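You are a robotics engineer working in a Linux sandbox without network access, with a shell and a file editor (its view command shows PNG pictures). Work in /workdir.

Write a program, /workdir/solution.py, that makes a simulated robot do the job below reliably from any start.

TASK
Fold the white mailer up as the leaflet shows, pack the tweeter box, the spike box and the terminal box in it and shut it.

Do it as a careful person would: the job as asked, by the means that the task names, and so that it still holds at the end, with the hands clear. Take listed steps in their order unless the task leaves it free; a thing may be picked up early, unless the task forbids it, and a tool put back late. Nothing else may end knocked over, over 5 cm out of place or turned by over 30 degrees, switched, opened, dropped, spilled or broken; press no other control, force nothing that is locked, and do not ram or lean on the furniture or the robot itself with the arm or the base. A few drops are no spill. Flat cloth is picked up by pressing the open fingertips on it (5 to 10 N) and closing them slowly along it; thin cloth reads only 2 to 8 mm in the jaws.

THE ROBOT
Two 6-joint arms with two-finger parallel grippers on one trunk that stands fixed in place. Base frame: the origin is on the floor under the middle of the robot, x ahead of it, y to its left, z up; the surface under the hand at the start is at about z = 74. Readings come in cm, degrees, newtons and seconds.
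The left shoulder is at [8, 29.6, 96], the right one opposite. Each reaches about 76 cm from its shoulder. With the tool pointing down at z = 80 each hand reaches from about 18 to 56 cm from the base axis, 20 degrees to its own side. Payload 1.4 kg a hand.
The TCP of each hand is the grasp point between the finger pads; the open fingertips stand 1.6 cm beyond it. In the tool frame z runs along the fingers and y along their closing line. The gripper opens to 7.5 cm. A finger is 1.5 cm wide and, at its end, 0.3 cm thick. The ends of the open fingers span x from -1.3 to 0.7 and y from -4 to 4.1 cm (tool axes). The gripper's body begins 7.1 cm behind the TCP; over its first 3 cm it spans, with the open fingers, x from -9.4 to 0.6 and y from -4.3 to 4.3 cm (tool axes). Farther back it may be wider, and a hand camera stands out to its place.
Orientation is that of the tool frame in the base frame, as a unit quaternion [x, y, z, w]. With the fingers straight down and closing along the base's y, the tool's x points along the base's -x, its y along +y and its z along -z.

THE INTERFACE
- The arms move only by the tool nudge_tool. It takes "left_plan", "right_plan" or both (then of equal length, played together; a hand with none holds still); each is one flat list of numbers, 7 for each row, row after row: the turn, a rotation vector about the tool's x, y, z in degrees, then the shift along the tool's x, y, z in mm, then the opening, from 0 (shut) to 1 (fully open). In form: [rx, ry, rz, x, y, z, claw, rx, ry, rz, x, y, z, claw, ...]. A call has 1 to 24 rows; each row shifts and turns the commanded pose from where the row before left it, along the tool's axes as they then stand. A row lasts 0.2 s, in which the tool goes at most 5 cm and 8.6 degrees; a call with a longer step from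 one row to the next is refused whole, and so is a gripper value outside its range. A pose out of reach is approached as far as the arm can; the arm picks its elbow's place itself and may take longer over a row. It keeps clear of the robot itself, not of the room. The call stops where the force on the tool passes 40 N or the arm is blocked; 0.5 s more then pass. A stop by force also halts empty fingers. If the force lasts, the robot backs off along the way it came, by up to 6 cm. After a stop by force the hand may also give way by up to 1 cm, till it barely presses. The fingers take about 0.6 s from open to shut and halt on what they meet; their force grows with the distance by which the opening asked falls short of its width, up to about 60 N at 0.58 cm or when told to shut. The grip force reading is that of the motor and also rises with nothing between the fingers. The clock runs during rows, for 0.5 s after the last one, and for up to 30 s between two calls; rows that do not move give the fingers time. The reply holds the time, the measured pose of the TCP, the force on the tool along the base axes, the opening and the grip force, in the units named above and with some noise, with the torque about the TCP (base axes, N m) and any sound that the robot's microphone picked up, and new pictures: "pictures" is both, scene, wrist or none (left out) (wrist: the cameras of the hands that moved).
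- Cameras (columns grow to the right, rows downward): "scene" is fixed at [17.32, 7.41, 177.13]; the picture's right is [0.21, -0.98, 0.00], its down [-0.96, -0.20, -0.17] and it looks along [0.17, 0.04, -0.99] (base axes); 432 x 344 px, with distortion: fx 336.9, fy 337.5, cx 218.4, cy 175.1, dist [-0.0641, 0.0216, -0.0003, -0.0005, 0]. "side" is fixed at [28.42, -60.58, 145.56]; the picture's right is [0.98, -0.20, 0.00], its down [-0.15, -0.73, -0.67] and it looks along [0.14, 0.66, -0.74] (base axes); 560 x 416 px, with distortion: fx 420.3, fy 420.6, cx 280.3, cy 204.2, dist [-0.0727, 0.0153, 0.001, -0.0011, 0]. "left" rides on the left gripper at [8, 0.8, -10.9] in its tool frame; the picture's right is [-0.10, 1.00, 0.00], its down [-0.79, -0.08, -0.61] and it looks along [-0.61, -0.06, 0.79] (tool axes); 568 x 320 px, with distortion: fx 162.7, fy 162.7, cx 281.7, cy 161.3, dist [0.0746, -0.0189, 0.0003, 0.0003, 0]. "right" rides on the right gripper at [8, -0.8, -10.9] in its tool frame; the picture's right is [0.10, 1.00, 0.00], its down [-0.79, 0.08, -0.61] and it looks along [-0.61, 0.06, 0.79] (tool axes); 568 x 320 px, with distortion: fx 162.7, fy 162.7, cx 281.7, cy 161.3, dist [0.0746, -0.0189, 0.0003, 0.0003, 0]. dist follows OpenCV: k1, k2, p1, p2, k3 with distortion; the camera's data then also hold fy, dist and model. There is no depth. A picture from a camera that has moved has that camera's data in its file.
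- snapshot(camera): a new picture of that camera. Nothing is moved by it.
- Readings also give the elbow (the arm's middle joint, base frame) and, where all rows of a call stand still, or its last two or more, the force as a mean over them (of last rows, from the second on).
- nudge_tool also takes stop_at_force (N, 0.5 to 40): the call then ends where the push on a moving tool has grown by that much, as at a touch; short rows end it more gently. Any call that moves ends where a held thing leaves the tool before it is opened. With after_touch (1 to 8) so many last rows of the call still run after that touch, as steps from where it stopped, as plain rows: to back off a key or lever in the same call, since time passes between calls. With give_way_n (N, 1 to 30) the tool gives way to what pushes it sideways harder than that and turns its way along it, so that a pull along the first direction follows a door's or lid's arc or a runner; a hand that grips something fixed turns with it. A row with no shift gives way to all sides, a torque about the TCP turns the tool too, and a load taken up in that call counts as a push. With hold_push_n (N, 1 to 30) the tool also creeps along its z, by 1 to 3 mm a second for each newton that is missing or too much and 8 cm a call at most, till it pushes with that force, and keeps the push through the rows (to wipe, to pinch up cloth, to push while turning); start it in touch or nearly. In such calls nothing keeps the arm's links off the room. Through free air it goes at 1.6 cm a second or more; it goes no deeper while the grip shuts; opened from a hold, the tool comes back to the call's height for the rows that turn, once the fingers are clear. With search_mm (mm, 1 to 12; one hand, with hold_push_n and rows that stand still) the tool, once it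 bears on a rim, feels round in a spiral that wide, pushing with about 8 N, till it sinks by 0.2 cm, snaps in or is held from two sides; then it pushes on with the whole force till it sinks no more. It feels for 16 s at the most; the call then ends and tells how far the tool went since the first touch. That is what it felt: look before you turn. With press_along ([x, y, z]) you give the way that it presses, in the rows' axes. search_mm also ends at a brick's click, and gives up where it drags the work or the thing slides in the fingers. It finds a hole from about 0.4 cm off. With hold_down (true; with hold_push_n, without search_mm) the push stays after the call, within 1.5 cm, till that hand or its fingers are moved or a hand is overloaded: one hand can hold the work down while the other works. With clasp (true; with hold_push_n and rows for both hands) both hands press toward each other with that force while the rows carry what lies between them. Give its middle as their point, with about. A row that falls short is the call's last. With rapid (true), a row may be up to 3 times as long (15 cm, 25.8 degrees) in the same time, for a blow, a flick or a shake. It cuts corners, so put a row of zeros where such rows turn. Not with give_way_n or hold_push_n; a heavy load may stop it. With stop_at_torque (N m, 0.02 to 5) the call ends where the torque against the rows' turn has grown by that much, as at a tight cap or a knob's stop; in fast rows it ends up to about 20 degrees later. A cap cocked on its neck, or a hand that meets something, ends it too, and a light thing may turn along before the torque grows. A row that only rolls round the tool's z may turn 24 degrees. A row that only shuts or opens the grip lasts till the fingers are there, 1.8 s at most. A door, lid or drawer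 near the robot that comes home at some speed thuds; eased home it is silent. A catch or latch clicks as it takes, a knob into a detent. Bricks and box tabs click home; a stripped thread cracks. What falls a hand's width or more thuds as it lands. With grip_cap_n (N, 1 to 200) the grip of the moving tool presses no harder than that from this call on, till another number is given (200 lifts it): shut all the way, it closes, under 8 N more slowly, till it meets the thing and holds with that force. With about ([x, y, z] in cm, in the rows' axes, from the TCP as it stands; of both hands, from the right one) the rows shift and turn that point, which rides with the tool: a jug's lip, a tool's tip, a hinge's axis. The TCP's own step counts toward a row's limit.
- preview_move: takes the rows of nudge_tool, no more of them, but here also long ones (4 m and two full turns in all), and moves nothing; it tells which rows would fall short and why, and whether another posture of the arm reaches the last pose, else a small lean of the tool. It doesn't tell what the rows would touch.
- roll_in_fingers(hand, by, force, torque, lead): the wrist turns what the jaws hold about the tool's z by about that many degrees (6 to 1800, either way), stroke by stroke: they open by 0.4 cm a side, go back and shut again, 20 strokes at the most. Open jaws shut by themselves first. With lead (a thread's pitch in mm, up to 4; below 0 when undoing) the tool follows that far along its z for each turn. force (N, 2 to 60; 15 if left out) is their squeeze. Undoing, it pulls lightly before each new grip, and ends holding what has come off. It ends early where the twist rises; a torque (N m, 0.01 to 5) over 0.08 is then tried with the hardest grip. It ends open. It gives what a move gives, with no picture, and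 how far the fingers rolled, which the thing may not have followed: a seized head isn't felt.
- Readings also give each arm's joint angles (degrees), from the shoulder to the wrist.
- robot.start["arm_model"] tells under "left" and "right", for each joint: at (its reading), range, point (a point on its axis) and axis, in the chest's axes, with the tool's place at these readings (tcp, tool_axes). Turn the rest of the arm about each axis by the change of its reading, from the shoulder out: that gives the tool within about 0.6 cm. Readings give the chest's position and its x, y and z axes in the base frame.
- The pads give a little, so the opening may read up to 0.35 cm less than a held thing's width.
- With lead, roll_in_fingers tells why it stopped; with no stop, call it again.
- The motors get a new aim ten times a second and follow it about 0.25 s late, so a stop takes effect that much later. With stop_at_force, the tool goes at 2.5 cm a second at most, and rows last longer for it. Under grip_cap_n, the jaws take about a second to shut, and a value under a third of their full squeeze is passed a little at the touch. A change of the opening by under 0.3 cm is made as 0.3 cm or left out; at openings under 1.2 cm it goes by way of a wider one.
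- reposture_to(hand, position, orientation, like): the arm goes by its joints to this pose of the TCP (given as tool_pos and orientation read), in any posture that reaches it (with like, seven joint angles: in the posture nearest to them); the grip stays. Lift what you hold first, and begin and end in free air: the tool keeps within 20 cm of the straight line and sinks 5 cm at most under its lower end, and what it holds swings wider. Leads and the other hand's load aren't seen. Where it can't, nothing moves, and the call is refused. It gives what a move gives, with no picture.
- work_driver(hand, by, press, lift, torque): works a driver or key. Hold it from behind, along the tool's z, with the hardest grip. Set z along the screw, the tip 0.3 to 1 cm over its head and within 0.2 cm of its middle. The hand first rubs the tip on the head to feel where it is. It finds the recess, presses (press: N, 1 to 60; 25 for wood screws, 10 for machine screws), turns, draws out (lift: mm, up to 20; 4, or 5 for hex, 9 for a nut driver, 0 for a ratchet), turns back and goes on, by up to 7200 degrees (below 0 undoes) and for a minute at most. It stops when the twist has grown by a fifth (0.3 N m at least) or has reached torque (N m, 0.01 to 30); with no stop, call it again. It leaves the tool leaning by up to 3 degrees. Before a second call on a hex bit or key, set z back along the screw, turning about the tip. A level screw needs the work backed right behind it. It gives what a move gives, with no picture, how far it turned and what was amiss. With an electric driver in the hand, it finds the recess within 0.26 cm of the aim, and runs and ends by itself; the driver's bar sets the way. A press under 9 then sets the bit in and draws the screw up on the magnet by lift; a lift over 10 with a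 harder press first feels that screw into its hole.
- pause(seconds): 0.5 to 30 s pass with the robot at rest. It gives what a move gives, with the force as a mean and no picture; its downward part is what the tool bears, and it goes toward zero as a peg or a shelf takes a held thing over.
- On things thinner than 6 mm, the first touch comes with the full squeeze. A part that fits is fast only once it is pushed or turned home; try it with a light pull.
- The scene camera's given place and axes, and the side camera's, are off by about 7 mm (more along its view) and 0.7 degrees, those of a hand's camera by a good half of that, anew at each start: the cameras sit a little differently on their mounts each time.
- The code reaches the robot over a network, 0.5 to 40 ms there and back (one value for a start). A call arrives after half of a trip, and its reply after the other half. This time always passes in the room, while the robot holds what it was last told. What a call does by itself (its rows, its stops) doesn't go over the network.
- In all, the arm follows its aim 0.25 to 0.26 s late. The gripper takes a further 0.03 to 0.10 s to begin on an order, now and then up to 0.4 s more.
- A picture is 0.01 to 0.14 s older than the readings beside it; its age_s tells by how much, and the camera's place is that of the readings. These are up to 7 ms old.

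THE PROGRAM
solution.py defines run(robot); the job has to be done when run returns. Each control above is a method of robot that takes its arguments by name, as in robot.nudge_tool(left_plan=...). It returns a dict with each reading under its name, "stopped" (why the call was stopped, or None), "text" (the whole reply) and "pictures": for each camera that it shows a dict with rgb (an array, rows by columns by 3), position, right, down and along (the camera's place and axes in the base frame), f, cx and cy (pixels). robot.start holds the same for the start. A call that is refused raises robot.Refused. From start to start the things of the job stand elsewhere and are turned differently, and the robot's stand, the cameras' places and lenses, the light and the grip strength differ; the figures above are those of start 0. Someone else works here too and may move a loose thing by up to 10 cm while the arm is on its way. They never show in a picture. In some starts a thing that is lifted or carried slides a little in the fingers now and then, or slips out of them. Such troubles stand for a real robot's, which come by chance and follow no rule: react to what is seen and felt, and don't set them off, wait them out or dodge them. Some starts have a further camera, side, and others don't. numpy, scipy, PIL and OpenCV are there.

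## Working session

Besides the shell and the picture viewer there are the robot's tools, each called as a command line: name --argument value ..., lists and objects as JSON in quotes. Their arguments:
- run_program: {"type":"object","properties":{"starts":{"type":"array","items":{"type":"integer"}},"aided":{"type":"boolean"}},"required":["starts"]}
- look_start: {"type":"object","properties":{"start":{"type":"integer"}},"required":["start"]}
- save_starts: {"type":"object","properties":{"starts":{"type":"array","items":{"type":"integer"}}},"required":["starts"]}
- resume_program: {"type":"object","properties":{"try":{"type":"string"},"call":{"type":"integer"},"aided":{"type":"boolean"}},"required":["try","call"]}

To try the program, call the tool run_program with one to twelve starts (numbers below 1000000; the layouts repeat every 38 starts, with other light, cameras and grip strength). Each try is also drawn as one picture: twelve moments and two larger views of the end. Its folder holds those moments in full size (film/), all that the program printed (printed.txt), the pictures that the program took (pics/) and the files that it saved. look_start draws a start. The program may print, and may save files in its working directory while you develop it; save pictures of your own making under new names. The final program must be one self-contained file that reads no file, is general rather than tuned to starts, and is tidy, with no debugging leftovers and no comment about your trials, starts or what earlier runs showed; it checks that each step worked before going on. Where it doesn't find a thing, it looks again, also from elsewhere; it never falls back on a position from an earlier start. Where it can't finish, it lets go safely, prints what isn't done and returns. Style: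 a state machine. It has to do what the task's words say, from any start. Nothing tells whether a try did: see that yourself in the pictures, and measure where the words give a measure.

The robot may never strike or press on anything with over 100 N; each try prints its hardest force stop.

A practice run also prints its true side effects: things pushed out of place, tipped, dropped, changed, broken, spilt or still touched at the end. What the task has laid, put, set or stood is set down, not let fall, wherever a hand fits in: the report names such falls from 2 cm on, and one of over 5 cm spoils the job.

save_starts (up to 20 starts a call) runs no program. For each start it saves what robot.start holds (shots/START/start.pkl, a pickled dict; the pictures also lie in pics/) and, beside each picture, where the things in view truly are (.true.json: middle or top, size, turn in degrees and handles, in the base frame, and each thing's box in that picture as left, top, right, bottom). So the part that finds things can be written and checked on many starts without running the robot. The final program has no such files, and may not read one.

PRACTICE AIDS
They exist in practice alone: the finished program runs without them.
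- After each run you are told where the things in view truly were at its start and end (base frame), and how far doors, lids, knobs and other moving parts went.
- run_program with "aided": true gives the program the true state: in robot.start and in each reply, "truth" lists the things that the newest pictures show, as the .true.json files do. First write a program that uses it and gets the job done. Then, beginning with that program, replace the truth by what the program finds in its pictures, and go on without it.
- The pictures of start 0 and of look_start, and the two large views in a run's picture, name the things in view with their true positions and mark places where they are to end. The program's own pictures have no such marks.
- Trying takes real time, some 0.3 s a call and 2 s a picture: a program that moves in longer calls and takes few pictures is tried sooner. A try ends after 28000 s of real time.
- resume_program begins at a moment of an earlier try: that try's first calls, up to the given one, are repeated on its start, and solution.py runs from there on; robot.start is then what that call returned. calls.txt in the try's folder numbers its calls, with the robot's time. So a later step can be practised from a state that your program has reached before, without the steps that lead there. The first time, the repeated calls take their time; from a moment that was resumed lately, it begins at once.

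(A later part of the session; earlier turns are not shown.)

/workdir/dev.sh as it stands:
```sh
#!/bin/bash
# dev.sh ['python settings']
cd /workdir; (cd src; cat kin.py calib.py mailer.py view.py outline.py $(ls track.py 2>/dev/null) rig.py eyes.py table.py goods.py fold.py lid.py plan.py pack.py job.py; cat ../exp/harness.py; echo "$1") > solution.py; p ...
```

```bash
cd /workdir; cat src/mailer.py src/view.py src/outline.py src/eyes.py
```

```text
CARD = 0.3
SIDES = {"left": -1, "right": 1}


def blank_panels():
    """The flat blank, in cm about the middle of its base, y toward the lid: parent, hinge point, way out, outline."""
    def across(half, y0, y1):
        return [(-half, y0), (half, y0), (half, y1), (-half, y1)]

    tuck = [(8.7, 24.66), (8.7, 29.0), (8.45, 30.05), (7.5, 31.03), (6.4, 31.3)]
    panels = {
        "base": (None, None, None, across(10.33, -5.9, 5.9)),
        "front": ("base", (0, -5.9), -Y, across(9.99, -13.15, -5.9)),
        "back": ("base", (0, 5.9), Y, across(9.99, 5.9, 13.22)),
        "lid": ("back", (0, 13.22), Y, across(9.22, 13.22, 24.66)),
        "tuck": ("lid", (0, 24.66), Y, tuck + [(-x, y) for x, y in tuck[::-1]]),
    }
    ear = [(9.99, 6.15), (15.35, 6.15), (15.35, 11.35), (12.8, 12.8), (9.99, 12.95)]
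    right = {
        "front ear": ("front", (9.99, -9.6), [(x, -y) for x, y in ear[::-1]]),
        "back ear": ("back", (9.99, 9.6), ear),
        "outer": ("base", (10.33, 0), [(10.33, -6.02), (17.63, -6.02), (17.63, 6.02), (10.33, 6.02)]),
        "top": ("outer", (17.63, 0), [(17.63, -6.02), (18.31, -5.6), (18.31, 5.6), (17.63, 6.02)]),
        "inner": ("top", (18.31, 0), [(18.31, -5.6), (25.3, -5.3), (25.3, 5.3), (18.31, 5.6)]),
        "wing": ("lid", (9.22, 18.8), [(9.22, 13.5), (10.9, 13.96), (12.2, 14.6), (13.55, 15.8), (15.5, 18.3),
                                      (15.5, 21.7), (9.22, 23.95)]),
    }
    for side, s in SIDES.items():
        for name, (parent, (px, py), outline) in right.items():
            parent = f"{side} {parent}" if parent in right else parent
            panels[f"{side} {name}"] = (parent, (s * px, py), s * X, [(s * x, y) for x, y in outline[::s]])
    return panels


PANELS = blank_panels()
OUTLINES = {name: np.array([(x, y, CARD / 2) for x, y in panel[3]]) for name, panel in PANELS.items()}
CORNERS = np.vstack(list(OUTLINES.values()))


def panel_frames(folds):
    """For fold angles (degrees, 0 flat), the motion that takes each panel from the flat blank to its place."""
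    frames = {}
    for name, (parent, point, out, _) in PANELS.items():
        if parent is None:
            frames[name] = np.eye(4)
        elif folds.get(name):
            frames[name] = frames[parent] @ hinge((*point, CARD / 2), np.cross(out, Z), folds[name])
        else:
            frames[name] = frames[parent]
    return frames


def depth_inside(outline, points):
    """How far points lie inside a convex outline (below 0 outside)."""
    a = outline[:, :2]
    edge = np.roll(a, -1, 0) - a
    inward = np.c_[-edge[:, 1], edge[:, 0]] / np.linalg.norm(edge, axis=1)[:, None]
    return (np.asarray(points)[..., :2] @ inward.T - (a * inward).sum(1)).min(-1)


TABLE = 74.0
ROBOT_PLATE = np.array([[-12.0, -47.0, 83.5], [17.0, 47.0, 89.5]])


def grid(xs, ys, z):
    return np.stack(np.meshgrid(xs, ys, [z], indexing="ij"), -1)[:, :, 0].astype(float)


def level(x, y, yaw):
    return frame(turn(Z, yaw), [x, y, TABLE])


def yaw_of(T):
    return math.degrees(math.atan2(T[1, 0], T[0, 0]))


def crosses_block(eye, points, block):
    """Whether the lines from the eye to the points pass through a block (its lowest and highest corner)."""
    ray = points - eye
    t = (np.asarray(block)[:, None] - eye) / np.where(np.abs(ray) < 1e-9, 1e-9, ray)
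    return np.maximum(t.min(0).max(-1), 0.0) < np.minimum(t.max(0).min(-1), 1.0)


def gripper_blocks(opening):
    inner, wide = opening / 2 - 0.2, max(4.8, opening / 2 + 3.1)
    fingers = [[(back, s * inner, z0), (0.7, s * (inner + thick), z1)]
               for s in (-1, 1) for back, thick, z0, z1 in ((-2.2, 1.3, 0.3, 1.9), (-4.0, 2.2, -1.3, 0.3), (-8.5, 3.1, -6, -1.3))]
    return fingers + [[(-9.4, -wide, -9.2), (0.9, wide, -4.6)], [(-7.6, -3.4, -17), (-1.0, 3.4, -9)]]


class View:
    """A picture, the camera's pose, and the parts of the robot that stand in its way."""

    def __init__(self, picture):
        self.focal = np.array([picture["f"], picture.get("fy", picture["f"])], float)
        self.centre = np.array([picture["cx"], picture["cy"]], float)
        self.lens = np.array(picture.get("dist", np.zeros(5)), float)
        axes = np.array([picture["right"], picture["down"], picture["along"]], float).T
        self.given = self.pose = frame(Rot.from_matrix(axes).as_matrix(), picture["position"])
        self.rgb = np.asarray(picture["rgb"], np.float32) + 4
        self.size = np.array(self.rgb.shape[1::-1])
        self.blocks, self.spheres = [(np.eye(4), ROBOT_PLATE)], []
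        self.wood = np.array([0.37, 0.03])

    def project(self, points, pose=None):
        pose = self.pose if pose is None else pose
        p = (points - pose[:3, 3]) @ pose[:3, :3]
        x, y = (p[..., k] / np.maximum(p[..., 2], 0.5) for k in (0, 1))
        k1, k2, p1, p2, k3 = self.lens
        r = np.minimum(x * x + y * y, 4.2)
        scale = 1 + r * (k1 + r * (k2 + r * k3))
        return np.stack([x * scale + 2 * p1 * x * y + p2 * (r + 2 * x * x),
                         y * scale + 2 * p2 * x * y + p1 * (r + 2 * y * y)], -1) * self.focal + self.centre

    def sees(self, points):
        """Which points lie in the picture and are not hidden by the robot."""
        shape, points, eye = points.shape[:-1], points.reshape(-1, 3), self.pose[:3, 3]
        pixels, ray = self.project(points), points - eye
        seen = (ray @ self.pose[:3, 2] > 1) & (pixels > 1).all(1) & (pixels < self.size - 2).all(1)
        for T, block in self.blocks:
            seen &= ~crosses_block(apply(inverse(T), eye), apply(inverse(T), points), block)
        for centres, radii in self.spheres:
            v, length = centres - eye, np.linalg.norm(ray, axis=1, keepdims=True)
            along = ray @ v.T / length
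            seen &= ~(((v * v).sum(1) - along ** 2 < radii ** 2) & (along > 0) & (along < length)).any(1)
        return seen.reshape(shape)

    def looks_down_on(self, points):
        ray = self.pose[:3, 3] - points
        return ray[..., 2] > 0.3 * np.linalg.norm(ray, axis=-1)

    def sample(self, pixels, image=None):
        image = self.rgb if image is None else image
        flat = pixels.reshape(-1, pixels.shape[-2], 2).astype(np.float32)
        values = cv2.remap(image, flat, None, cv2.INTER_LINEAR, borderMode=cv2.BORDER_REPLICATE)
        return values.reshape(pixels.shape[:-1] + image.shape[2:])

    def tint(self, rgb):
        """How much redder and how much greener than the table's wood colours are."""
        r, g, b = np.moveaxis(np.log(rgb), -1, 0)
        return r - b - self.wood[0], 2 * g - r - b - self.wood[1]

    def unlike_wood(self, rgb):
        red, green = self.tint(rgb)
        return np.clip((np.hypot(red, 0.7 * green) - 0.06) / 0.2, 0, 1)

    def balance(self):
        """Takes the colour of the wood, as this camera shows it, from the picture."""
        points = grid(np.arange(34, 59, 1.0), np.arange(-40, 56, 1.0), TABLE)
        rgb = self.sample(self.project(points))[self.sees(points)]
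        red, green = self.tint(rgb[(rgb.max(1) > 60) & (rgb.max(1) < 255)])
        near = (np.abs(red) < 0.18) & (np.abs(green) < 0.12)
        if near.sum() > 100:
            near &= red > np.percentile(red[near], 80) - 0.08
            self.wood = self.wood + [np.median(red[near]), np.median(green[near])]

    def materials(self, points):
        """Which of the points show wood, which show card, and which are seen at all."""
        rgb, seen = self.sample(self.project(points)), self.sees(points) & self.looks_down_on(points)
        red, green = self.tint(rgb)
        light = rgb.max(-1)
        glare = light > 257
        wood = seen & (light > 45) & (red > np.where(glare, -0.22, -0.12)) & (red < 0.22) & (np.abs(green) < np.where(glare, 0.25, 0.11))
        card = seen & (light > 95) & ~wood & (red < -0.17) & (red > -0.55) & (np.abs(green) < 0.14)
        return np.array([wood, card, seen], np.float32)


def edge_samples(step=0.6):
    """Points along the panels' edges, the way out of the panel at each, and the panel's number."""
    points, outs, owners = [], [], []
    for number, outline in enumerate(OUTLINES.values()):
        for a, b in zip(outline, np.roll(outline, -1, 0)):
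            n = int(np.linalg.norm(b - a) / step)
            for p in np.linspace(a, b, n + 1)[1:-1]:
                notch, tab = p[1] < -13 and abs(p[0]) < 1.4, abs(p[0]) > 25.2 and 1.8 < abs(p[1]) < 4.5
                if not notch and not tab:
                    points.append(p)
                    outs.append(np.cross(unit(b - a), Z))
                    owners.append(number)
    return np.array(points), np.array(outs), np.array(owners)


EDGES, EDGE_OUTS, EDGE_OWNERS = edge_samples()


def placed(pose, folds):
    return np.array([pose @ F for F in panel_frames(folds).values()])


def carried(frames, owners, points):
    return np.einsum("nij,nj->ni", frames[owners, :3, :3], points) + frames[owners, :3, 3]


def card_on_sight(frames, eye, points, owners=None):
    """Along the line from the eye through each point: how far before it (cm) lies the first panel, other than its own."""
    first = np.full(len(points), -np.inf)
    for number, (F, outline) in enumerate(zip(frames, OUTLINES.values())):
        e, p = apply(inverse(F), eye), apply(inverse(F), points)
        ray = p - e
        t = (math.copysign(CARD / 2, e[2]) + CARD / 2 - e[2]) / np.where(np.abs(ray[:, 2]) < 1e-9, 1e-9, ray[:, 2])
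        hit = (t > 0) & (depth_inside(outline, e + t[:, None] * ray) > -0.1) & (owners != number)
        first = np.where(hit, np.maximum(first, (1 - t) * np.linalg.norm(ray, axis=1)), first)
    return first


def silhouette(view, frames):
    """The edges of the card that this view sees against other things: their panels, points on these, and ways out."""
    eye = view.pose[:3, 3]
    centres = carried(frames, EDGE_OWNERS, EDGES)
    sight = (eye - centres) / np.linalg.norm(eye - centres, axis=1)[:, None]
    facing = (sight * frames[EDGE_OWNERS, :3, 2]).sum(1)
    local = EDGES + np.outer(np.sign(facing), Z) * CARD / 2
    points = carried(frames, EDGE_OWNERS, local)
    out = carried(frames, EDGE_OWNERS, local + EDGE_OUTS) - points
    along = np.cross(out, frames[EDGE_OWNERS, :3, 2])
    across = np.cross(along, sight)
    across *= (np.sign((across * out).sum(1)) / (np.linalg.norm(across, axis=1) + 1e-9))[:, None]
    free = np.isinf(card_on_sight(frames, eye, points + 0.6 * across, EDGE_OWNERS))
    backed = np.isfinite(card_on_sight(frames, eye, points - 0.5 * across))
    keep = free & backed & view.sees(points)
    return EDGE_OWNERS[keep], local[keep], along[keep], across[keep]


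def find_edges(view, points, along, across, reach):
    """Seeks the step from card to wood up to `reach` pixels from each point; gives where, across which line, and which."""
    pixels = view.project(points)
    tangent = view.project(points + 0.1 * along) - pixels
    normals = np.c_[tangent[:, 1], -tangent[:, 0]] / (np.linalg.norm(tangent, axis=1)[:, None] + 1e-9)
    normals *= np.sign((normals * (view.project(points + 0.1 * across) - pixels)).sum(1))[:, None]
    steps = np.arange(-reach - 3, reach + 3.1, 0.5)
    rgb = view.sample(pixels[:, None] + normals[:, None] * steps[:, None])
    red, blue = view.tint(rgb)[0], rgb[..., 2]
    fits = (red[:, 12:] - red[:, :-12] > 0.11) & (red[:, :-12] < -0.13) & (rgb[:, 12:, 0] > 0.45 * rgb[:, :-12, 0])
    strength = (blue[:, 4:-8] - blue[:, 8:-4]) * fits
    best = strength.argmax(1)[:, None]
    peak = np.take_along_axis(strength, best, 1)
    weight = np.clip(strength - 0.5 * peak, 0, None) * (np.abs(np.arange(strength.shape[1]) - best) <= 3)
    offset = (weight * steps[6:-6]).sum(1) / (weight.sum(1) + 1e-9)
    return pixels + normals * offset[:, None], normals, peak[:, 0] > 10


def fit_to_edges(views, model, spread, reaches):
    """Finds the numbers x for which model(x), the panels' frames and the views' poses, matches the pictures.

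    Gives x, the information about it, and the share of the expected outline that was found in its place."""
    x, spread = np.zeros(len(spread)), np.asarray(spread, float)
    for reach in reaches:
        frames, poses = model(x)
        matches, expected = [], 0
        for view, pose in zip(views, poses):
            view.pose = pose
            owners, local, along, across = silhouette(view, frames)
            expected += len(owners)
            if len(owners):
                targets, normals, found = find_edges(view, carried(frames, owners, local), along, across, reach)
                matches.append((owners[found], local[found], targets[found], normals[found]))
            else:
                matches.append((owners, local, np.zeros((0, 2)), np.zeros((0, 2))))
        scale = max(0.5, reach / 8)

        def misfit(x):
            frames, poses = model(x)
            return np.concatenate([((view.project(carried(frames, owners, local), pose) - targets) * normals).sum(1) / scale
                                   for view, pose, (owners, local, targets, normals) in zip(views, poses, matches)] + [x / spread / 3])

        result = least_squares(misfit, x, loss="cauchy", x_scale=spread, max_nfev=12)
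        x = result.x
    for view, pose in zip(views, model(x)[1]):
        view.pose = pose
    return x, result.jac.T @ result.jac, (np.abs(result.fun[:-len(x)]) * scale < 1.2).sum() / max(expected, 1)


def blank_template(yaw, size=41):
    """The flat blank from above, in cells of 1 cm: above 0 on the card and below 0 in a band round it."""
    cells = np.arange(-size, size + 1.0)
    points = grid(cells, cells, 0) @ turn(Z, yaw)
    inside = (np.max([depth_inside(outline, points) for outline in OUTLINES.values()], 0) > -0.2).astype(np.uint8)
    band = cv2.dilate(inside, np.ones((9, 9), np.uint8)) - inside
    return (inside - 1.5 * band).astype(np.float32)


def search_blank(views, xs, ys, yaws):
    """The pose, among the given whole centimetres and turns, at which the flat blank best matches the views."""
    points = grid(np.arange(xs[0] - 41, xs[1] + 42), np.arange(ys[0] - 41, ys[1] + 42), TABLE + CARD)
    wood, card, _ = np.sum([view.materials(points) for view in views], 0)
    evidence = np.clip(card - wood, -1, 1)
    scores = np.array([cv2.matchTemplate(evidence, blank_template(yaw), cv2.TM_CCORR) for yaw in yaws])
    k, i, j = np.unravel_index(scores.argmax(), scores.shape)
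    return level(xs[0] + i, ys[0] + j, yaws[k])


def fit_camera(view, blank, reaches, spread=(0.05, 2.0)):
    """Sets a view's pose from the outline of the flat blank; gives the information about it and the share found."""
    start, frames = view.pose, placed(blank, {})
    return fit_to_edges([view], lambda x: (frames, [start @ twist(x)]), np.repeat(spread, 3), reaches)[1:]


def fit_mailer(views, pose, folds, free, reaches):
    """Refines the mailer's place on the table and the folds named in `free` (with how far each may be off)."""
    poses = [view.pose for view in views]

    def state(x):
        return pose @ frame(turn(Z, x[2]), [x[0], x[1], 0]), {**folds, **{name: folds.get(name, 0) + a for name, a in zip(free, x[3:])}}

    x, _, share = fit_to_edges(views, lambda x: (placed(*state(x)), poses), [1.5, 1.5, 4.0, *free.values()], reaches)
    return (*state(x), share)


def mirrored(T, hand):
    """A pose given for the left hand, as it is for this hand."""
    flip = np.diag([1.0, -SIDES[hand], 1.0, 1.0])
    return flip @ T @ flip


def gazing(x, y, z, heading, lean, roll):
    return frame(turn(turn(Z, heading) @ -Y, lean) @ turn(Z, roll) @ aimed(-Z, -X), [x, y, z])


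ASIDE = frame(turn(Z, 35) @ aimed(leaning(X, 15), -X), [27, 45, 101])
CALIBRATION_POSES = [gazing(*numbers) for numbers in (
    (42, 22, 84, 150, 15, -30), (51, 18, 87, 45, 25, -30), (36, 27, 84, 30, 50, -135), (32, 23, 87, -90, 0, -135),
    (45, 6, 90, -60, 80, -135), (34, 11, 90, -15, 75, -75), (44, 33, 86, -30, 65, -60), (48, 25, 87, -75, 55, -75),
    (37, 12, 82, -105, 55, -75), (35, 23, 84, -60, 75, 30), (38, 5, 97, -45, 45, 60), (38, 12, 82, -135, 35, 45))]


class Eyes:
    """Takes pictures and knows where the cameras truly are."""

    def __init__(self, rig):
        self.rig = rig
        self.fixed = {camera: View(picture).given for camera, picture in rig.robot.start["pictures"].items() if camera not in HANDS}

    def look(self, *cameras):
        self.rig.call("pause", seconds=0.5)
        views = []
        for camera in cameras:
            view = View(self.rig.call("snapshot", camera=camera)["pictures"][camera])
            view.camera, view.arms = camera, {hand: (arm.reading, arm.opening) for hand, arm in self.rig.arms.items()}
            views.append(self.place(view))
        return views

    def place(self, view):
        """Gives a view the best known pose of its camera and of the arms."""
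        view.blocks, view.spheres = view.blocks[:1], []
        view.pose = self.fixed.get(view.camera)
        for hand, (reading, opening) in view.arms.items():
            arm = self.rig.arms[hand]
            tool = arm.errors.true(reading)
            centres, radii = arm.kin.spheres(tool)
            if hand == view.camera:
                view.pose = arm.errors.camera(reading, view.given)
                view.blocks += [(tool, block) for block in gripper_blocks(opening)]
                centres, radii = centres[arm.kin.HAND:], radii[arm.kin.HAND:]
            view.spheres.append((centres, radii + 1.0))
        view.balance()
        return view

    def calibrate(self, hand_views, fixed_views, blank):
        """Learns the arms' errors and the cameras' places from views of the flat blank; gives the blank's pose."""
        arms = [arm.errors for arm in self.rig.arms.values()]
        for reaches in ((22, 14, 8, 4, 3), (6, 3, 3)):
            for errors in arms:
                errors.views = []
            for view in hand_views:
                information, share = fit_camera(self.place(view), blank, reaches)
                if share > 0.45:
                    self.rig.arms[view.camera].errors.add_view(view.arms[view.camera][0], view.given, inverse(blank) @ view.pose, information)
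            blank, misfit = fit_arms(arms, blank)
        if misfit > 2.0 or min(len(errors.views) for errors in arms) < 6:
            raise Trouble("the hands' views of the blank do not agree")
        for view in fixed_views:
            view.pose = view.given
            fit_camera(view, blank, (16, 8, 4, 3), (0.005, 0.3))
            self.fixed[view.camera] = view.pose
        for view in hand_views + fixed_views:
            self.place(view)
        return blank
```

```bash
cd /workdir; cat exp/harness.py; cat off.py; cat tmp/lg.sh; cat mont.py
```

```text
import pickle, os, sys, time, io, glob, traceback
np.set_printoptions(precision=2, suppress=True, linewidth=170)
import builtins
say = builtins.print
def print(*a, file=None, **k):
    if file: return say(*a, file=file)
    with open('out.txt', 'a') as f: say(*a, file=f)
SHORT = lambda n: n[13:].replace(' wall top', ' top').replace('lid wing', 'wing').replace(' wall', '').replace(' flap', '')
TINY = lambda n: n.replace('left ', 'L').replace('right ', 'R').replace(' ear', 'E').replace('front', 'f').replace('back', 'b') if ' ' in n else n
def truth_pose(T):
    A = [(0, 0)]; B = [T['']['centre'][:2]]
    for n in ('front', 'back', 'left outer', 'right outer'):
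        if n in T: A.append(PANELS[n][1]); B.append(T[n]['pivot'][:2])
    A = np.array(A, float); B = np.array(B); a = A - A.mean(0); c = B - B.mean(0)
    th = np.degrees(np.arctan2((a[:, 0] * c[:, 1] - a[:, 1] * c[:, 0]).sum(), (a * c).sum())) if len(A) > 2 else T['']['yaw']
    R = turn(Z, th); return frame(R, np.r_[B.mean(0) - R[:2, :2] @ A.mean(0), 74])
def true_now(job, *cams):
    job.rig.truth = {}
    for c in cams or ('scene',): job.rig.call('snapshot', camera=c)
    T = {SHORT(n): t for n, t in job.rig.truth.items() if n.startswith('white mailer')}
    return job.G @ truth_pose(T), {n: t['now'] for n, t in T.items() if 'now' in t}
def xyz(T): return '(%.1f %.1f %.0f)' % (T[0, 3], T[1, 3], yaw_of(T))
class DevRig(Rig):
    n = 0; t = 0
    def call(s, control, **a):
        r = Rig.call(s, control, **a); s.n += control != 'preview_move' or COUNT_PREVIEWS; s.t = r.get('time_s', s.t)
        if control == 'snapshot':
            s.pics = getattr(s, 'pics', 0) + 1
            for t in r.get('truth') or (): s.truth[t['name']] = t
        if control == 'nudge_tool':
            for l in r['text'].split('\n'):
                if not re.match(r"(time_s|stops so|chest|(left|right)(_| joints allow))", l) or "click" in l: print('  >>%d' % s.n, re.sub(r'approached as far as the arm can|\(1 is at the shoulder\)|\(the readings are.*|; the commanded.*|stopped in |the force on the tool passed its limit at | hand\b|heard: ', '', l)[:130])
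        if control == 'preview_move': return r
        with open('log.txt', 'a') as f:
            print(s.n, '%.1f' % s.t, control, {k: v for k, v in a.items() if not k.endswith('_plan')} or '', *('%s tip %s z %s aim %s F %s g %.1f |' % (h[0], s.tip(h).round(1), np.degrees(np.arcsin(s.pose(h)[:2, 2])).round(0), apply(s.aim(h), [0, 0, TIP]).round(1), s.force(h).round(0), s.arms[h].opening) for h in HANDS if h + '_plan' in a), s.watch() if WATCH and control == 'nudge_tool' else '', file=f)
        return r
    def watch(s):
        T = {}
        for c in WATCH_CAMS:
            s.n += 1
            for t in s.robot.snapshot(camera=c).get('truth') or ():
                if t['name'].startswith('white mailer'): T[SHORT(t['name'])] = t
        o = ' '.join('%s=%.0f' % (TINY(n), T[n]['now']) if n in T else '?' for n in WATCH)
        if '' in T:
            M = inverse(s.work) @ s.G @ truth_pose(T)
            if gap(M, np.eye(4))[0] > .25 or gap(M, np.eye(4))[1] > 1: o += ' M' + xyz(M)
            if T['']['centre'][2] > 74.4: o += ' up%.1f' % (T['']['centre'][2] - 74.15)
        return o
class Pickler(pickle.Pickler):
    def persistent_id(s, o):
        if o is s.robot: return 'robot'
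        if isinstance(o, type) and globals().get(o.__name__) is o and o.__module__ == Job.__module__: return o.__name__
class Unpickler(pickle.Unpickler):
    def persistent_load(s, i): return s.robot if i == 'robot' else globals()[i]
def packed_view(v): return {**v.__dict__, 'rgb': cv2.imencode('.png', (v.rgb - 4).astype(np.uint8))[1]}
class DevJob(Job):
    TRIES = 3; G = None; looks = 0; shown = {}
    def __init__(s, robot):
        Job.__init__(s, robot); s.rig.__class__ = DevRig; s.rig.truth = {}
    def enter(s, name, args):
        views, s.views = s.views, []
        for A in s.rig.arms.values(): A.errors.views = []
        with open('ck_%d.pkl' % s.rig.n, 'wb') as f: p = Pickler(f); p.robot = s.rig.robot; p.dump(s)
        s.views = views; s.state = name
        print('#%d %s %s' % (s.rig.n, name, ' '.join(a.split()[0] for a in args if isinstance(a, str))), args[1][0] + ' ' + xyz(args[1][2] @ inverse(args[1][1])) if name == 'park' else '', flush=True)
        if name in STOP_AT or s.rig.n > LAST_CALL: raise GiveUp('stop')
        Job.enter(s, name, args)
    def survey(s):
        Job.survey(s); t = s.plan.table; print('   table', t.front, t.right, t.left, xyz(s.plan.across), xyz(s.pose), list(s.eyes.fixed))
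    def look(s):
        s.rig.truth = {}; old = dict(s.boxes); Job.look(s); o = ''
        for n in GOODS:
            t = s.rig.truth.get(n)
            if t and s.G is not None:
                P = s.G @ level(*t['centre'][:2], t['yaw'])
                if n in s.packed:
                    if s.state == 'pack': o += ' %s in %s z%.1f' % (n[:2], xyz(inverse(s.pose) @ P), t['centre'][2] - 74)
                elif n not in s.boxes or gap(P, s.boxes[n])[0] > 1: o += ' %s MISSEEN %s true %s' % (n[:2], xyz(s.boxes[n]) if n in s.boxes else None, xyz(P))
            if n in s.boxes and (n not in old or gap(old[n], s.boxes[n])[0] > 1.2): o += ' %s now %s' % (n[:2], xyz(s.boxes[n]))
        if o: print('  ', o)
    def follow_mailer(s):
        T = {SHORT(n): t for n, t in s.rig.truth.items() if n.startswith('white mailer')}; M = folds = None
        if '' in T:
            M = truth_pose(T)
            if s.G is None: s.rig.G = s.G = s.pose @ inverse(M)
            M = s.G @ M; folds = {**getattr(s, 'true_folds', s.folds), **{n: a for n, a in s.loose.items() if n != 'pose'}, **{n: t['now'] for n, t in T.items() if 'now' in t}}; s.true_folds = folds
        pickle.dump(dict(views=[packed_view(v) for v in s.views], pose=s.pose, folds=s.folds, loose=s.loose, state=s.state, M=M, true=folds, seen=list(T), locked=set(s.locked)), open('look_%03d.pkl' % s.rig.n, 'wb'))
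        before = s.pose
        if TRUE_MAILER: s.pose, s.folds = M, folds
        else: Job.follow_mailer(s)
        new = {n: a for n, a in s.folds.items() if abs(a - s.shown.get(n, 0)) > 2.5}; s.shown = {**s.shown, **new}
        o = ' '.join('%s=%.0f%s' % (TINY(n), a, '' if n in T else '?') for n, a in new.items())
        if gap(before, s.pose)[0] > .3 or gap(before, s.pose)[1] > 1: o += ' moved ' + xyz(inverse(before) @ s.pose)
        if M is not None and not TRUE_MAILER:
            if gap(M, s.pose)[0] > .35 or gap(M, s.pose)[1] > 1.2: o += ' POSE ERR ' + xyz(inverse(M) @ s.pose)
            o += ''.join(' ERR %s %.0f/%.0f' % (TINY(n), s.folds[n], folds[n]) for n in s.loose if n in T and abs(s.folds[n] - folds[n]) > 6)
        if o: print('    ', o)
def run(robot):
    t0 = time.time()
    if RESUME:
        with open(glob.glob('/workdir/runs/%s/ck_%d.pkl' % RESUME)[0], 'rb') as f: u = Unpickler(f); u.robot = robot; job = u.load()
        job.tries = Counter(); job.rig.G = job.G
        for A in job.rig.arms.values():
            if not hasattr(A, 'lead'): A.command, A.lead, A.lost = A.aim, np.zeros(6), True
        PREPARE(job)
    else: job = DevJob(robot)
    try: MAIN(job); print('DONE'); say('DONE')
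    except GiveUp as e: print('GIVE UP', e); say('GIVE UP', e)
    print('t=%.0f real %.0f' % (job.rig.t, time.time() - t0))
WATCH = (); WATCH_CAMS = ('scene',); COUNT_PREVIEWS = True; TRUE_MAILER = True; RESUME = None; STOP_AT = (); LAST_CALL = 1200; PREPARE = lambda job: None; MAIN = lambda job: job.run()
"""offline helpers"""
import sys,time,pickle,glob,os; sys.path[:0]=['/workdir']
import tl
for f in 'kin calib mailer view outline track rig eyes table goods fold lid plan pack job'.split():
    if os.path.exists(f'/workdir/src/{f}.py'): exec(compile(open(f'/workdir/src/{f}.py').read(),f'src/{f}.py','exec'))
np.set_printoptions(precision=2,suppress=True,linewidth=170)
def unpack(d):
    v=View.__new__(View); v.__dict__.update(d); v.rgb=v.rgb.astype(np.float32)+4; v.wood=np.array([.37,.03]); return v
def setup(st):
    class R: start=tl.start(st)
    g=Rig(R); return g,Eyes(g)
def survey(st,run='078'):
    g,e=setup(st); V=[e.place(unpack(d)) for d in pickle.load(open(f'/workdir/runs/{run}_start{st}/views.pkl','rb'))]
    F=[v for v in V if v.camera not in HANDS]; H=[v for v in V if v.camera in HANDS]
    c=f'/workdir/tmp/cal_{run}_{st}.pkl'
    if os.path.exists(c):
        x,e.fixed,B=pickle.load(open(c,'rb'))
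        for h in HANDS: g.arms[h].errors.x=x[h]
        for v in V: e.place(v)
    else:
        B=search_blank(F,(15,65),(-30,35),np.arange(0,360,4)); B=fit_mailer(F[:1],B,{},{},(8,4,3))[0]
        B=e.calibrate(H,F,B); pickle.dump(({h:g.arms[h].errors.x for h in HANDS},e.fixed,B),open(c,'wb'))
    x,y,a=tl.flatpose(tl.truth(st)); M=level(x,y,np.degrees(a))
    return g,e,F,H,B,B@inverse(M)
class Unp(pickle.Unpickler):
    def persistent_load(s,i): return None if i=='robot' else globals().get(i) or globals()[i.replace('Dev','')]
def ck(run,n): return Unp(open(glob.glob(f'/workdir/runs/{run}/ck_{n}.pkl')[0],'rb')).load()
def look(run,n=None):
    d=pickle.load(open(run if n is None else f'/workdir/runs/{run}/look_{n:03d}.pkl','rb'))
    d['views']=[unpack_png(v) for v in d['views']]; return d
def unpack_png(d):
    v=View.__new__(View); v.__dict__.update(d); v.rgb=cv2.imdecode(v.rgb,1).astype(np.float32)+4; return v
#!/bin/bash
# lg.sh RUN_DIR_SUFFIX from to
awk -v a=$2 -v b=$3 '$1>=a && $1<=b' /workdir/runs/$1/log.txt | grep -v 'snapshot\|pause' | sed "s/nudge_tool//; s/{'grip_cap_n': 200}//; s/  */ /g; s/\[ /[/g; s/\. / /g; s/\.\]/]/g; s/ |\$//; s/ \]/]/g" | cut -d' ' -f1,3- | sed 's/ tip / /g'
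"""mont.py RUN cam x0,y0,x1,y1|all scale cols [first:last]"""
import sys,glob,cv2,numpy as np,os
d=sorted(glob.glob(f'/workdir/runs/{sys.argv[1]}*'))[-1] if sys.argv[1]!='L' else sorted(glob.glob('/workdir/runs/*'))[-1]
fs=sorted(f for c in sys.argv[2].split(',') for f in (glob.glob(f'{d}/pics/*_{c}.png') if c!='film' else glob.glob(f'{d}/film/*.png')))
if len(sys.argv)>6:
    a=sys.argv[6]; fs=eval(f'fs[{a}]') if ':' in a else [fs[int(k)] for k in a.split(',')]
sc=float(sys.argv[4]);cols=int(sys.argv[5]);ims=[]
for f in fs:
    im=cv2.imread(f)
    if 'left.' in f or 'right.' in f: im=im[::-1,::-1]
    if sys.argv[3]!='all': x0,y0,x1,y1=map(int,sys.argv[3].split(',')); im=im[y0:y1,x0:x1]
    im=cv2.resize(im,None,fx=sc,fy=sc,interpolation=cv2.INTER_CUBIC); cv2.putText(im,os.path.basename(f)[:-4],(3,14),0,.45,(0,0,255),1); ims.append(im)
H=max(i.shape[0] for i in ims);W=max(i.shape[1] for i in ims)
ims=[np.pad(i,((0,H-i.shape[0]),(0,W-i.shape[1]),(0,0))) for i in ims]
while len(ims)%cols: ims.append(ims[0]*0)
o=np.vstack([np.hstack(ims[k:k+cols]) for k in range(0,len(ims),cols)]); cv2.imwrite('/workdir/tmp/a.png',o); print(d,len(fs),o.shape)
```

```bash
cd /workdir; for s in 0 23 33 9 21 30; do echo "== $s"; grep -n -A4 '#[0-9]* \(shut\|bend_tuck\|turn_wing\)' runs/088_start$s/out.txt | cut -d: -f2- | cut -d- -f2- | tr '\n' ' ' | sed 's/  */ /g' | cut -c1-900; echo; done
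```

```text
== 0
#554 bend_tuck tuck=56 moved (0.1 -0.3 1) #568 turn_wing left lid=-14? Lwing=95 #583 turn_wing right Rwing=95 #598 shut lid=52 #617 shut tuck=52 moved (-0.0 1.3 2) #634 shut lid=54 Ltop=77 Rtop=78 moved (0.1 1.4 3) GIVE UP shut failed again and again t=837 real 1061 

== 23
#592 bend_tuck tuck=55 #606 turn_wing left the held thing left the tool lid=-13 Lwing=99 moved (0.1 -0.0 1) #624 turn_wing right the held thing left the tool Rwing=99 moved (-0.1 0.0 -1) #642 shut lid=49 tuck=65 #660 shut moved (0.0 1.4 2) #676 shut Ltop=78 Rtop=77 Rinner=102 moved (0.0 1.5 4) GIVE UP shut failed again and again t=906 real 1193 

== 33
#457 bend_tuck tuck=54 #472 turn_wing left lid=-14? Lwing=95 #487 turn_wing right Rwing=95 #503 shut the held thing left the tool front=91 lid=52 tuck=44 moved (-0.3 1.4 -0) #524 bend_tuck lid=42 tuck=4 moved (-3.3 9.4 -1) #539 bend_tuck lid=-19? Ltop=78 Rtop=78 moved (0.4 9.9 -1) GIVE UP bend tuck failed again and again t=794 real 1036 

== 9
#545 bend_tuck tuck=58 #561 turn_wing left lid=-14? Lwing=95 #577 turn_wing right Rwing=96 #592 shut back=91 lid=91 tuck=88? DONE t=818 real 1058 

== 21
#609 bend_tuck tuck=57? #624 turn_wing left lid=-14? Lwing=95 #639 turn_wing right Rwing=95 #654 shut lid=91 tuck=88? DONE t=838 real 1095 

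== 30
#472 bend_tuck tuck=58 #486 turn_wing left lid=-15 Lwing=95 #501 turn_wing right lid=-12 Rwing=95 #516 shut the held thing left the tool lid=91 tuck=88 DONE t=790 real 987 
```

```bash
cd /workdir; tmp/lg.sh 088_start0 598 625; grep ' shut' runs/088_start9/out.txt runs/088_start21/out.txt runs/088_start30/out.txt
```

```text
599 r [1 9.5 25.3] z [-20 13] aim [1.4 9.4 25.3] F [-1 2 1] g 7.5 | 
600 r [1.3 9.2 24.3] z [-20 12] aim [1.4 9.4 24.9] F [-2 3 0] g 7.5 | 
601 r [0.9 -1.8 12.4] z [-16 1] aim [1.2 -1.3 11.4] F [-0 1 3] g 6.8 | 
602 r [1 -1.5 11.8] z [-16 0] aim [1.5 -0.8 10.4] F [0 -3 3] g 6.8 | 
603 r [1 -1.2 11.4] z [-16 0] aim [1.6 -0.7 10] F [-1 -1 4] g 6.8 | 
604 r [1 -1.4 9.7] z [-16 10] aim [1.6 -1.5 8.1] F [-1 -1 4] g 6.5 | 
605 r [0.9 -1.6 9.5] z [-17 11] aim [1.8 -2.2 7.9] F [-1 0 5] g 6.5 | 
606 r [0.9 -1.7 9.5] z [-17 12] aim [2 -2.8 7.9] F [-1 0 4] g 6.5 | 
607 r [1.1 -1.8 10.5] z [-18 -5] aim [2 -3.5 8.5] F [0 -2 5] g 7.5 | 
608 r [1 -2.3 10] z [-18 -7] aim [2 -4 7.9] F [1 -2 4] g 7.5 | 
609 r [1 -2.7 8.1] z [-17 -7] aim [3.3 -5.1 3.6] F [-1 -0 19] g 7.5 | 
611 r [1.1 -2.8 17.9] z [-17 -8] aim [1 -2.7 18.1] F [0 0 -1] g 7.5 | 
612 r [28.7 -6 19.5] z [0 10] aim [28.7 -5.9 19.4] F [-0 2 1] g 0.0 | 
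618 r [1.2 -4.4 16.3] z [-15 5] aim [1.2 -4.2 16.3] F [1 -1 -1] g 7.5 | 
619 r [1.2 -4.1 15.9] z [-15 5] aim [1.2 -4 15.8] F [-0 -0 0] g 7.5 | 
620 r [1.2 -1.2 12.4] z [-15 -3] aim [1.2 -0.9 12.4] F [-1 2 2] g 6.2 | 
621 r [1.2 -1.6 11.3] z [-15 -0] aim [1.2 -1.3 11.4] F [-1 2 1] g 6.8 | 
622 r [1.3 -1.5 11.4] z [-15 0] aim [1.3 -1 11.4] F [0 -3 -1] g 6.8 | 
623 r [1.2 -2.2 9.7] z [-15 8] aim [1.3 -1.9 9.5] F [0 1 1] g 6.5 | 
624 r [1.2 -2.3 10.7] z [-16 -9] aim [1.3 -2.6 10.2] F [1 -2 2] g 7.5 | 
625 r [1.1 -2.7 10.1] z [-15 -10] aim [1.3 -3.1 9.5] F [2 -3 1] g 7.5 | 
runs/088_start9/out.txt:#592 shut  
runs/088_start21/out.txt:#654 shut  
runs/088_start30/out.txt:#516 shut  
```

```bash
cd /workdir; tmp/lg.sh 088_start9 592 606; echo; tmp/lg.sh 088_start21 654 668; echo;  tmp/lg.sh 088_start23 642 656; echo; tmp/lg.sh 088_start33 503 520; ls runs/088_start0/ | tr '\n' ' ' | cut -c1-300; ls runs/088_start0/film
```

```text
593 r [1.2 8.5 25.4] z [-21 13] aim [1.3 8.5 25.1] F [-1 2 2] g 7.5 | 
594 r [1.2 8.4 24.3] z [-20 12] aim [1.2 8.7 24.5] F [-1 2 1] g 7.5 | 
595 r [1 -1.4 12.5] z [-15 1] aim [1.2 -1.3 11.4] F [1 1 3] g 6.6 | 
596 r [1.1 -1.2 11.6] z [-16 2] aim [1.4 -1.2 10.3] F [-0 -1 4] g 6.7 | 
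597 r [1.1 -1.1 11.4] z [-16 2] aim [1.4 -1.3 10] F [-2 1 6] g 6.8 | 
598 r [1 -1.6 10.1] z [-16 11] aim [1.4 -2.2 8.1] F [0 -1 5] g 6.5 | 
599 r [0.9 -1.8 9.8] z [-17 12] aim [1.6 -2.7 7.5] F [0 -1 6] g 6.5 | 
600 r [1 -1.9 9.5] z [-17 12] aim [1.9 -3.1 7.2] F [-0 -1 7] g 6.5 | 
601 r [1.2 -2.6 9.3] z [-17 -6] aim [1.9 -3.8 7.9] F [1 -1 4] g 7.5 | 
602 r [1.1 -2.8 8.5] z [-17 -8] aim [1.9 -4.3 7.2] F [-0 0 3] g 7.5 | 
603 r [1 -2.9 7.7] z [-17 -7] aim [3.2 -5.4 2.9] F [-0 -2 18] g 7.4 | 
605 r [1.4 -3 17.2] z [-16 -7] aim [1 -2.9 17.7] F [1 -1 -1] g 7.5 | 
606 r [29.1 -7 19.5] z [0 10] aim [29.1 -6.9 19.4] F [0 1 0] g 0.0 | 

655 r [1 8.9 25.3] z [-22 15] aim [1.2 9.2 25.4] F [2 -3 -1] g 7.5 | 
656 r [1 9.6 25] z [-22 15] aim [1.2 9.6 25] F [-0 1 1] g 7.5 | 
657 r [1 -1.4 12.2] z [-16 1] aim [1.2 -1.3 11.4] F [-1 1 2] g 6.8 | 
658 r [1.1 -1.1 11.7] z [-16 1] aim [1.4 -1.3 10.6] F [-1 -1 5] g 6.8 | 
659 r [1.1 -1.2 11.6] z [-16 1] aim [1.4 -1.4 10.3] F [-1 -0 5] g 6.8 | 
660 r [1 -1.5 10] z [-16 11] aim [1.4 -2.3 8.4] F [-2 -1 5] g 6.5 | 
661 r [1 -1.6 9.7] z [-16 12] aim [1.6 -2.9 7.9] F [-2 -0 6] g 6.5 | 
662 r [0.9 -1.8 9.5] z [-17 12] aim [1.8 -3.3 7.7] F [-0 1 6] g 6.5 | 
663 r [1 -2.2 9.9] z [-17 -5] aim [1.8 -4 8.4] F [1 -2 5] g 7.5 | 
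664 r [1.1 -2.7 8.9] z [-17 -8] aim [1.8 -4.5 7.7] F [-0 -0 3] g 7.5 | 
665 r [1.1 -2.7 7.8] z [-16 -7] aim [3.2 -5.6 3.6] F [0 -0 19] g 7.5 | 
667 r [1.2 -2.8 17.4] z [-16 -7] aim [1.1 -2.7 17.8] F [1 1 -0] g 7.5 | 
668 r [29 -4.8 19.4] z [-0 10] aim [29 -4.9 19.4] F [-0 -0 0] g 0.0 | 

643 r [0.9 8.6 25.4] z [-21 13] aim [1.2 8.7 25.3] F [3 -3 -2] g 7.5 | 
644 r [1.2 8.9 25.3] z [-21 13] aim [1.3 9 24.9] F [-1 0 0] g 7.5 | 
645 r [1.1 -1.4 12.4] z [-15 1] aim [1.2 -1.3 11.4] F [-1 0 2] g 6.9 | 
646 r [1.2 -1.2 11.5] z [-16 1] aim [1.3 -1.2 10.3] F [0 -1 4] g 6.8 | 
647 r [1 -1.3 10] z [-16 11] aim [1.3 -2 8.4] F [0 -0 6] g 6.4 | 
648 r [0.9 -1.5 9.8] z [-16 12] aim [1.5 -2.8 8] F [-1 1 5] g 6.4 | 
649 r [0.9 -1.5 9.6] z [-17 13] aim [1.8 -3.4 7.7] F [-1 1 6] g 6.4 | 
650 r [1 -2.1 10.1] z [-17 -5] aim [1.8 -4.1 8.3] F [1 1 5] g 7.5 | 
651 r [1 -2.6 9] z [-17 -7] aim [1.8 -4.6 7.7] F [-0 1 4] g 7.5 | 
652 r [0.9 -2.7 8.3] z [-16 -6] aim [3.1 -5.7 3.4] F [2 -2 20] g 7.5 | 
654 r [1.2 -2.6 18] z [-16 -6] aim [0.9 -2.7 18.3] F [1 -2 -1] g 7.5 | 
655 r [28.9 -6.6 19.5] z [0 10] aim [28.9 -6.5 19.4] F [-0 2 0] g 0.0 | 

504 r [0.4 10.2 25.9] z [-21 13] aim [1.1 9.2 25.4] F [1 -2 -1] g 7.5 | 
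505 r [1.7 8.7 23.8] z [-18 10] aim [1.9 8.6 24.5] F [-3 3 2] g 7.5 | 
506 r [1.1 -2 12.1] z [-15 -0] aim [1.2 -1.3 11.4] F [-1 -0 3] g 6.9 | 
507 r [1.2 -1.5 11.6] z [-15 -1] aim [1.3 -0.6 10.7] F [1 -3 3] g 6.8 | 
508 r [1.2 -1.5 11.3] z [-15 -1] aim [1.3 -0.5 10.5] F [1 -3 3] g 6.8 | 
509 r [0.8 -1.4 9.9] z [-16 9] aim [1.3 -1.3 8.6] F [0 -0 2] g 6.5 | 
510 l [-29.4 -4.2 19.5] z [-0 10] aim [-29.3 -4.1 19.4] F [-0 1 1] g 0.0 | r [0.9 -1.4 9.7] z [-16 9] aim [1.3 -1.3 8.6] F [2 -3 5] g 6.5 | 
511 r [0.8 -1.7 9.3] z [-16 9] aim [1.6 -2 8.4] F [-1 0 4] g 6.5 | 
512 r [0.8 -1.8 9.3] z [-17 10] aim [2 -2.5 8.6] F [-2 1 2] g 6.5 | 
513 r [1 -2.2 10] z [-17 -8] aim [2 -3.2 9.2] F [-0 -1 3] g 7.5 | 
514 r [1 -2.4 9.5] z [-17 -9] aim [2 -3.7 8.6] F [1 -1 3] g 7.5 | 
515 r [0.9 -2.5 8.1] z [-17 -8] aim [3.3 -4.7 4.4] F [0 -1 16] g 7.5 | 
517 r [1.1 -2.4 18] z [-16 -8] aim [0.9 -2.5 18.1] F [-0 2 -1] g 7.5 | 
518 r [28.5 -4.7 19.4] z [-1 10] aim [28.7 -4.6 19.4] F [-1 1 0] g 0.0 | 
519 reposture_to {'hand': 'right', 'position': [36.40023550818214, -29.1506993432109, 95.46559944773713], 'like': [0.7, 3.8, 0.0, 105.9, 56.2, 86.7, -1.9], 'orientation': [-0.0247816856740579, 0.9917883751381931, 0.014775091712602845, 0.12459287162907452]} 
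calls.txt ck_0.pkl ck_114.pkl ck_149.pkl ck_174.pkl ck_189.pkl ck_208.pkl ck_226.pkl ck_249.pkl ck_269.pkl ck_285.pkl ck_312.pkl ck_339.pkl ck_377.pkl ck_416.pkl ck_450.pkl ck_475.pkl ck_503.pkl ck_528.pkl ck_554.pkl ck_568.pkl ck_583.pkl ck_598.pkl ck_617.pkl ck_634.pkl ck_76.pkl film film.png log.
00_0s.png
01_46s.png
02_99s.png
03_136s.png
04_207s.png
05_299s.png
06_418s.png
07_486s.png
08_570s.png
09_642s.png
10_755s.png
11_837s.png
```

```bash
cd /workdir; ./dev.sh "RESUME=('088_start0',598); WATCH=('back','lid','tuck','front','left wing','right wing'); WATCH_CAMS=('scene','side')
def PREPARE(job): job.rig.ROWS=3
def MAIN(job): job.enter('shut',[])"
```

```text
(no output)
```

resume_program --try "088_start0" --call 598 --aided true

```text
start 0: the program ran to its end; ended at 797 s after 111 calls; force stops 0; side effects: none; picture: runs/089_start0/film.png
truly, at the start (base frame, cm): white mailer middle [26.9, 12.8, 74.1], turned -57.0 degrees; tweeter box middle [37.5, 42.6, 74.9], turned -129.0 degrees; white mailer inside top [27.3, 13.0, 74.3], turned -57.0 degrees; spike box middle [22.4, -27.4, 74.8], turned 129.0 degrees; terminal box middle [48.7, -8.6, 74.8], turned -101.0 degrees; white mailer right inner wall middle [39.0, -5.5, 74.1], turned to 0.0 degrees (shut 90.0, open 0.0); white mailer right wall top middle [36.9, -2.2, 74.1], turned to 0.0 degrees (shut 90.0, open 0.0); white mailer right front ear middle [26.1, -3.0, 74.1], turned to -0.0 degrees (shut 90.0, open 0.0); white mailer right outer wall middle [34.7, 1.1, 74.1], turned to -0.0 degrees (shut 90.0, open 0.0); white mailer left back ear middle [27.8, 28.5, 74.1], turned to 0.0 degrees (shut 90.0, open 0.0); white mailer back wall middle [34.9, 18.0, 74.1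], turned to -0.0 degrees (shut 90.0, open 0.0); white mailer left lid wing middle [36.2, 33.1, 74.1], turned to 0.0 degrees (shut 90.0, open 0.0); white mailer lid middle [42.8, 23.2, 74.1], turned to -0.0 degrees (shut 90.0, open 0.0); white mailer left outer wall middle [19.2, 24.4, 74.1], turned to -0.0 degrees (shut 90.0, open 0.0); white mailer right back ear middle [41.8, 7.4, 74.1], turned to 0.0 degrees (shut 90.0, open 0.0); white mailer left wall top middle [17.0, 27.8, 74.1], turned to 0.0 degrees (shut 90.0, open 0.0)
truly, at the end (base frame, cm): white mailer middle [41.0, -0.2, 74.1], turned -88.0 degrees; tweeter box middle [41.5, -0.1, 75.2], turned -88.0 degrees; white mailer inside top [41.4, -0.2, 74.3], turned -88.0 degrees; spike box middle [41.3, 5.6, 75.1], turned -179.0 degrees; terminal box middle [42.1, -6.1, 75.1], turned -176.0 degrees; white mailer left lid wing middle [40.3, 8.9, 82.7], turned to 91.0 degrees (shut 90.0, open 0.0); white mailer left wall top middle [40.8, 9.8, 81.5], turned to 77.3 degrees (shut 90.0, open 0.0); white mailer right lid wing middle [40.8, -9.4, 82.7], turned to 91.1 degrees (shut 90.0, open 0.0); white mailer right wall top middle [41.3, -10.3, 81.5], turned to 78.6 degrees (shut 90.0, open 0.0); white mailer right outer wall middle [41.3, -10.6, 77.8], turned to 89.7 degrees (shut 90.0, open 0.0); white mailer left outer wall middle [40.8, 10.1, 77.8], turned to 89.8 degrees (shut 90.0, open 0.0); white mailer left inner wall middle [40.8, 9.4, 78.0], turned to 102.0 degrees (shut 90.0, open 0.0); red plug middle [38.8, -50.6, 74.7], turned -90.0 degrees; white mailer tuck flap middle [34.4, -0.4, 87.3], turned to 53.2 degrees (shut 90.0, open 0.0); white mailer lid middle [42.2, -0.2, 84.9], turned to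 52.4 degrees (shut 90.0, open 0.0); red lead middle [26.4, -53.0, 74.3]
truly, parts that move: white mailer right inner wall turns from 90 (shut) to 0 (open) degrees: 0 at the start, 0 to 132 on the way, 100.7 at the end; white mailer right wall top turns from 90 (shut) to 0 (open) degrees: 0 at the start, -0.5 to 80.8 on the way, 78.6 at the end; white mailer right front ear turns from 90 (shut) to 0 (open) degrees: -0 at the start, -72.9 to 151.8 on the way, 89.6 at the end; white mailer right outer wall turns from 90 (shut) to 0 (open) degrees: -0 at the start, -0 to 90.4 on the way, 89.7 at the end; white mailer left back ear turns from 90 (shut) to 0 (open) degrees: 0 at the start, -72.1 to 158.9 on the way, 89.6 at the end; white mailer back wall turns from 90 (shut) to 0 (open) degrees: -0 at the start, -0.1 to 159.5 on the way, 91 at the end; white mailer left lid wing turns from 90 (shut) to 0 (open) degrees: 0 at the start, 0 to 172 on the way, 91 at the end; white mailer lid turns from 90 (shut) to 0 (open) degrees: -0 at the start, -40.6 to 86.5 on the way, 52.4 at the end
DONE
```

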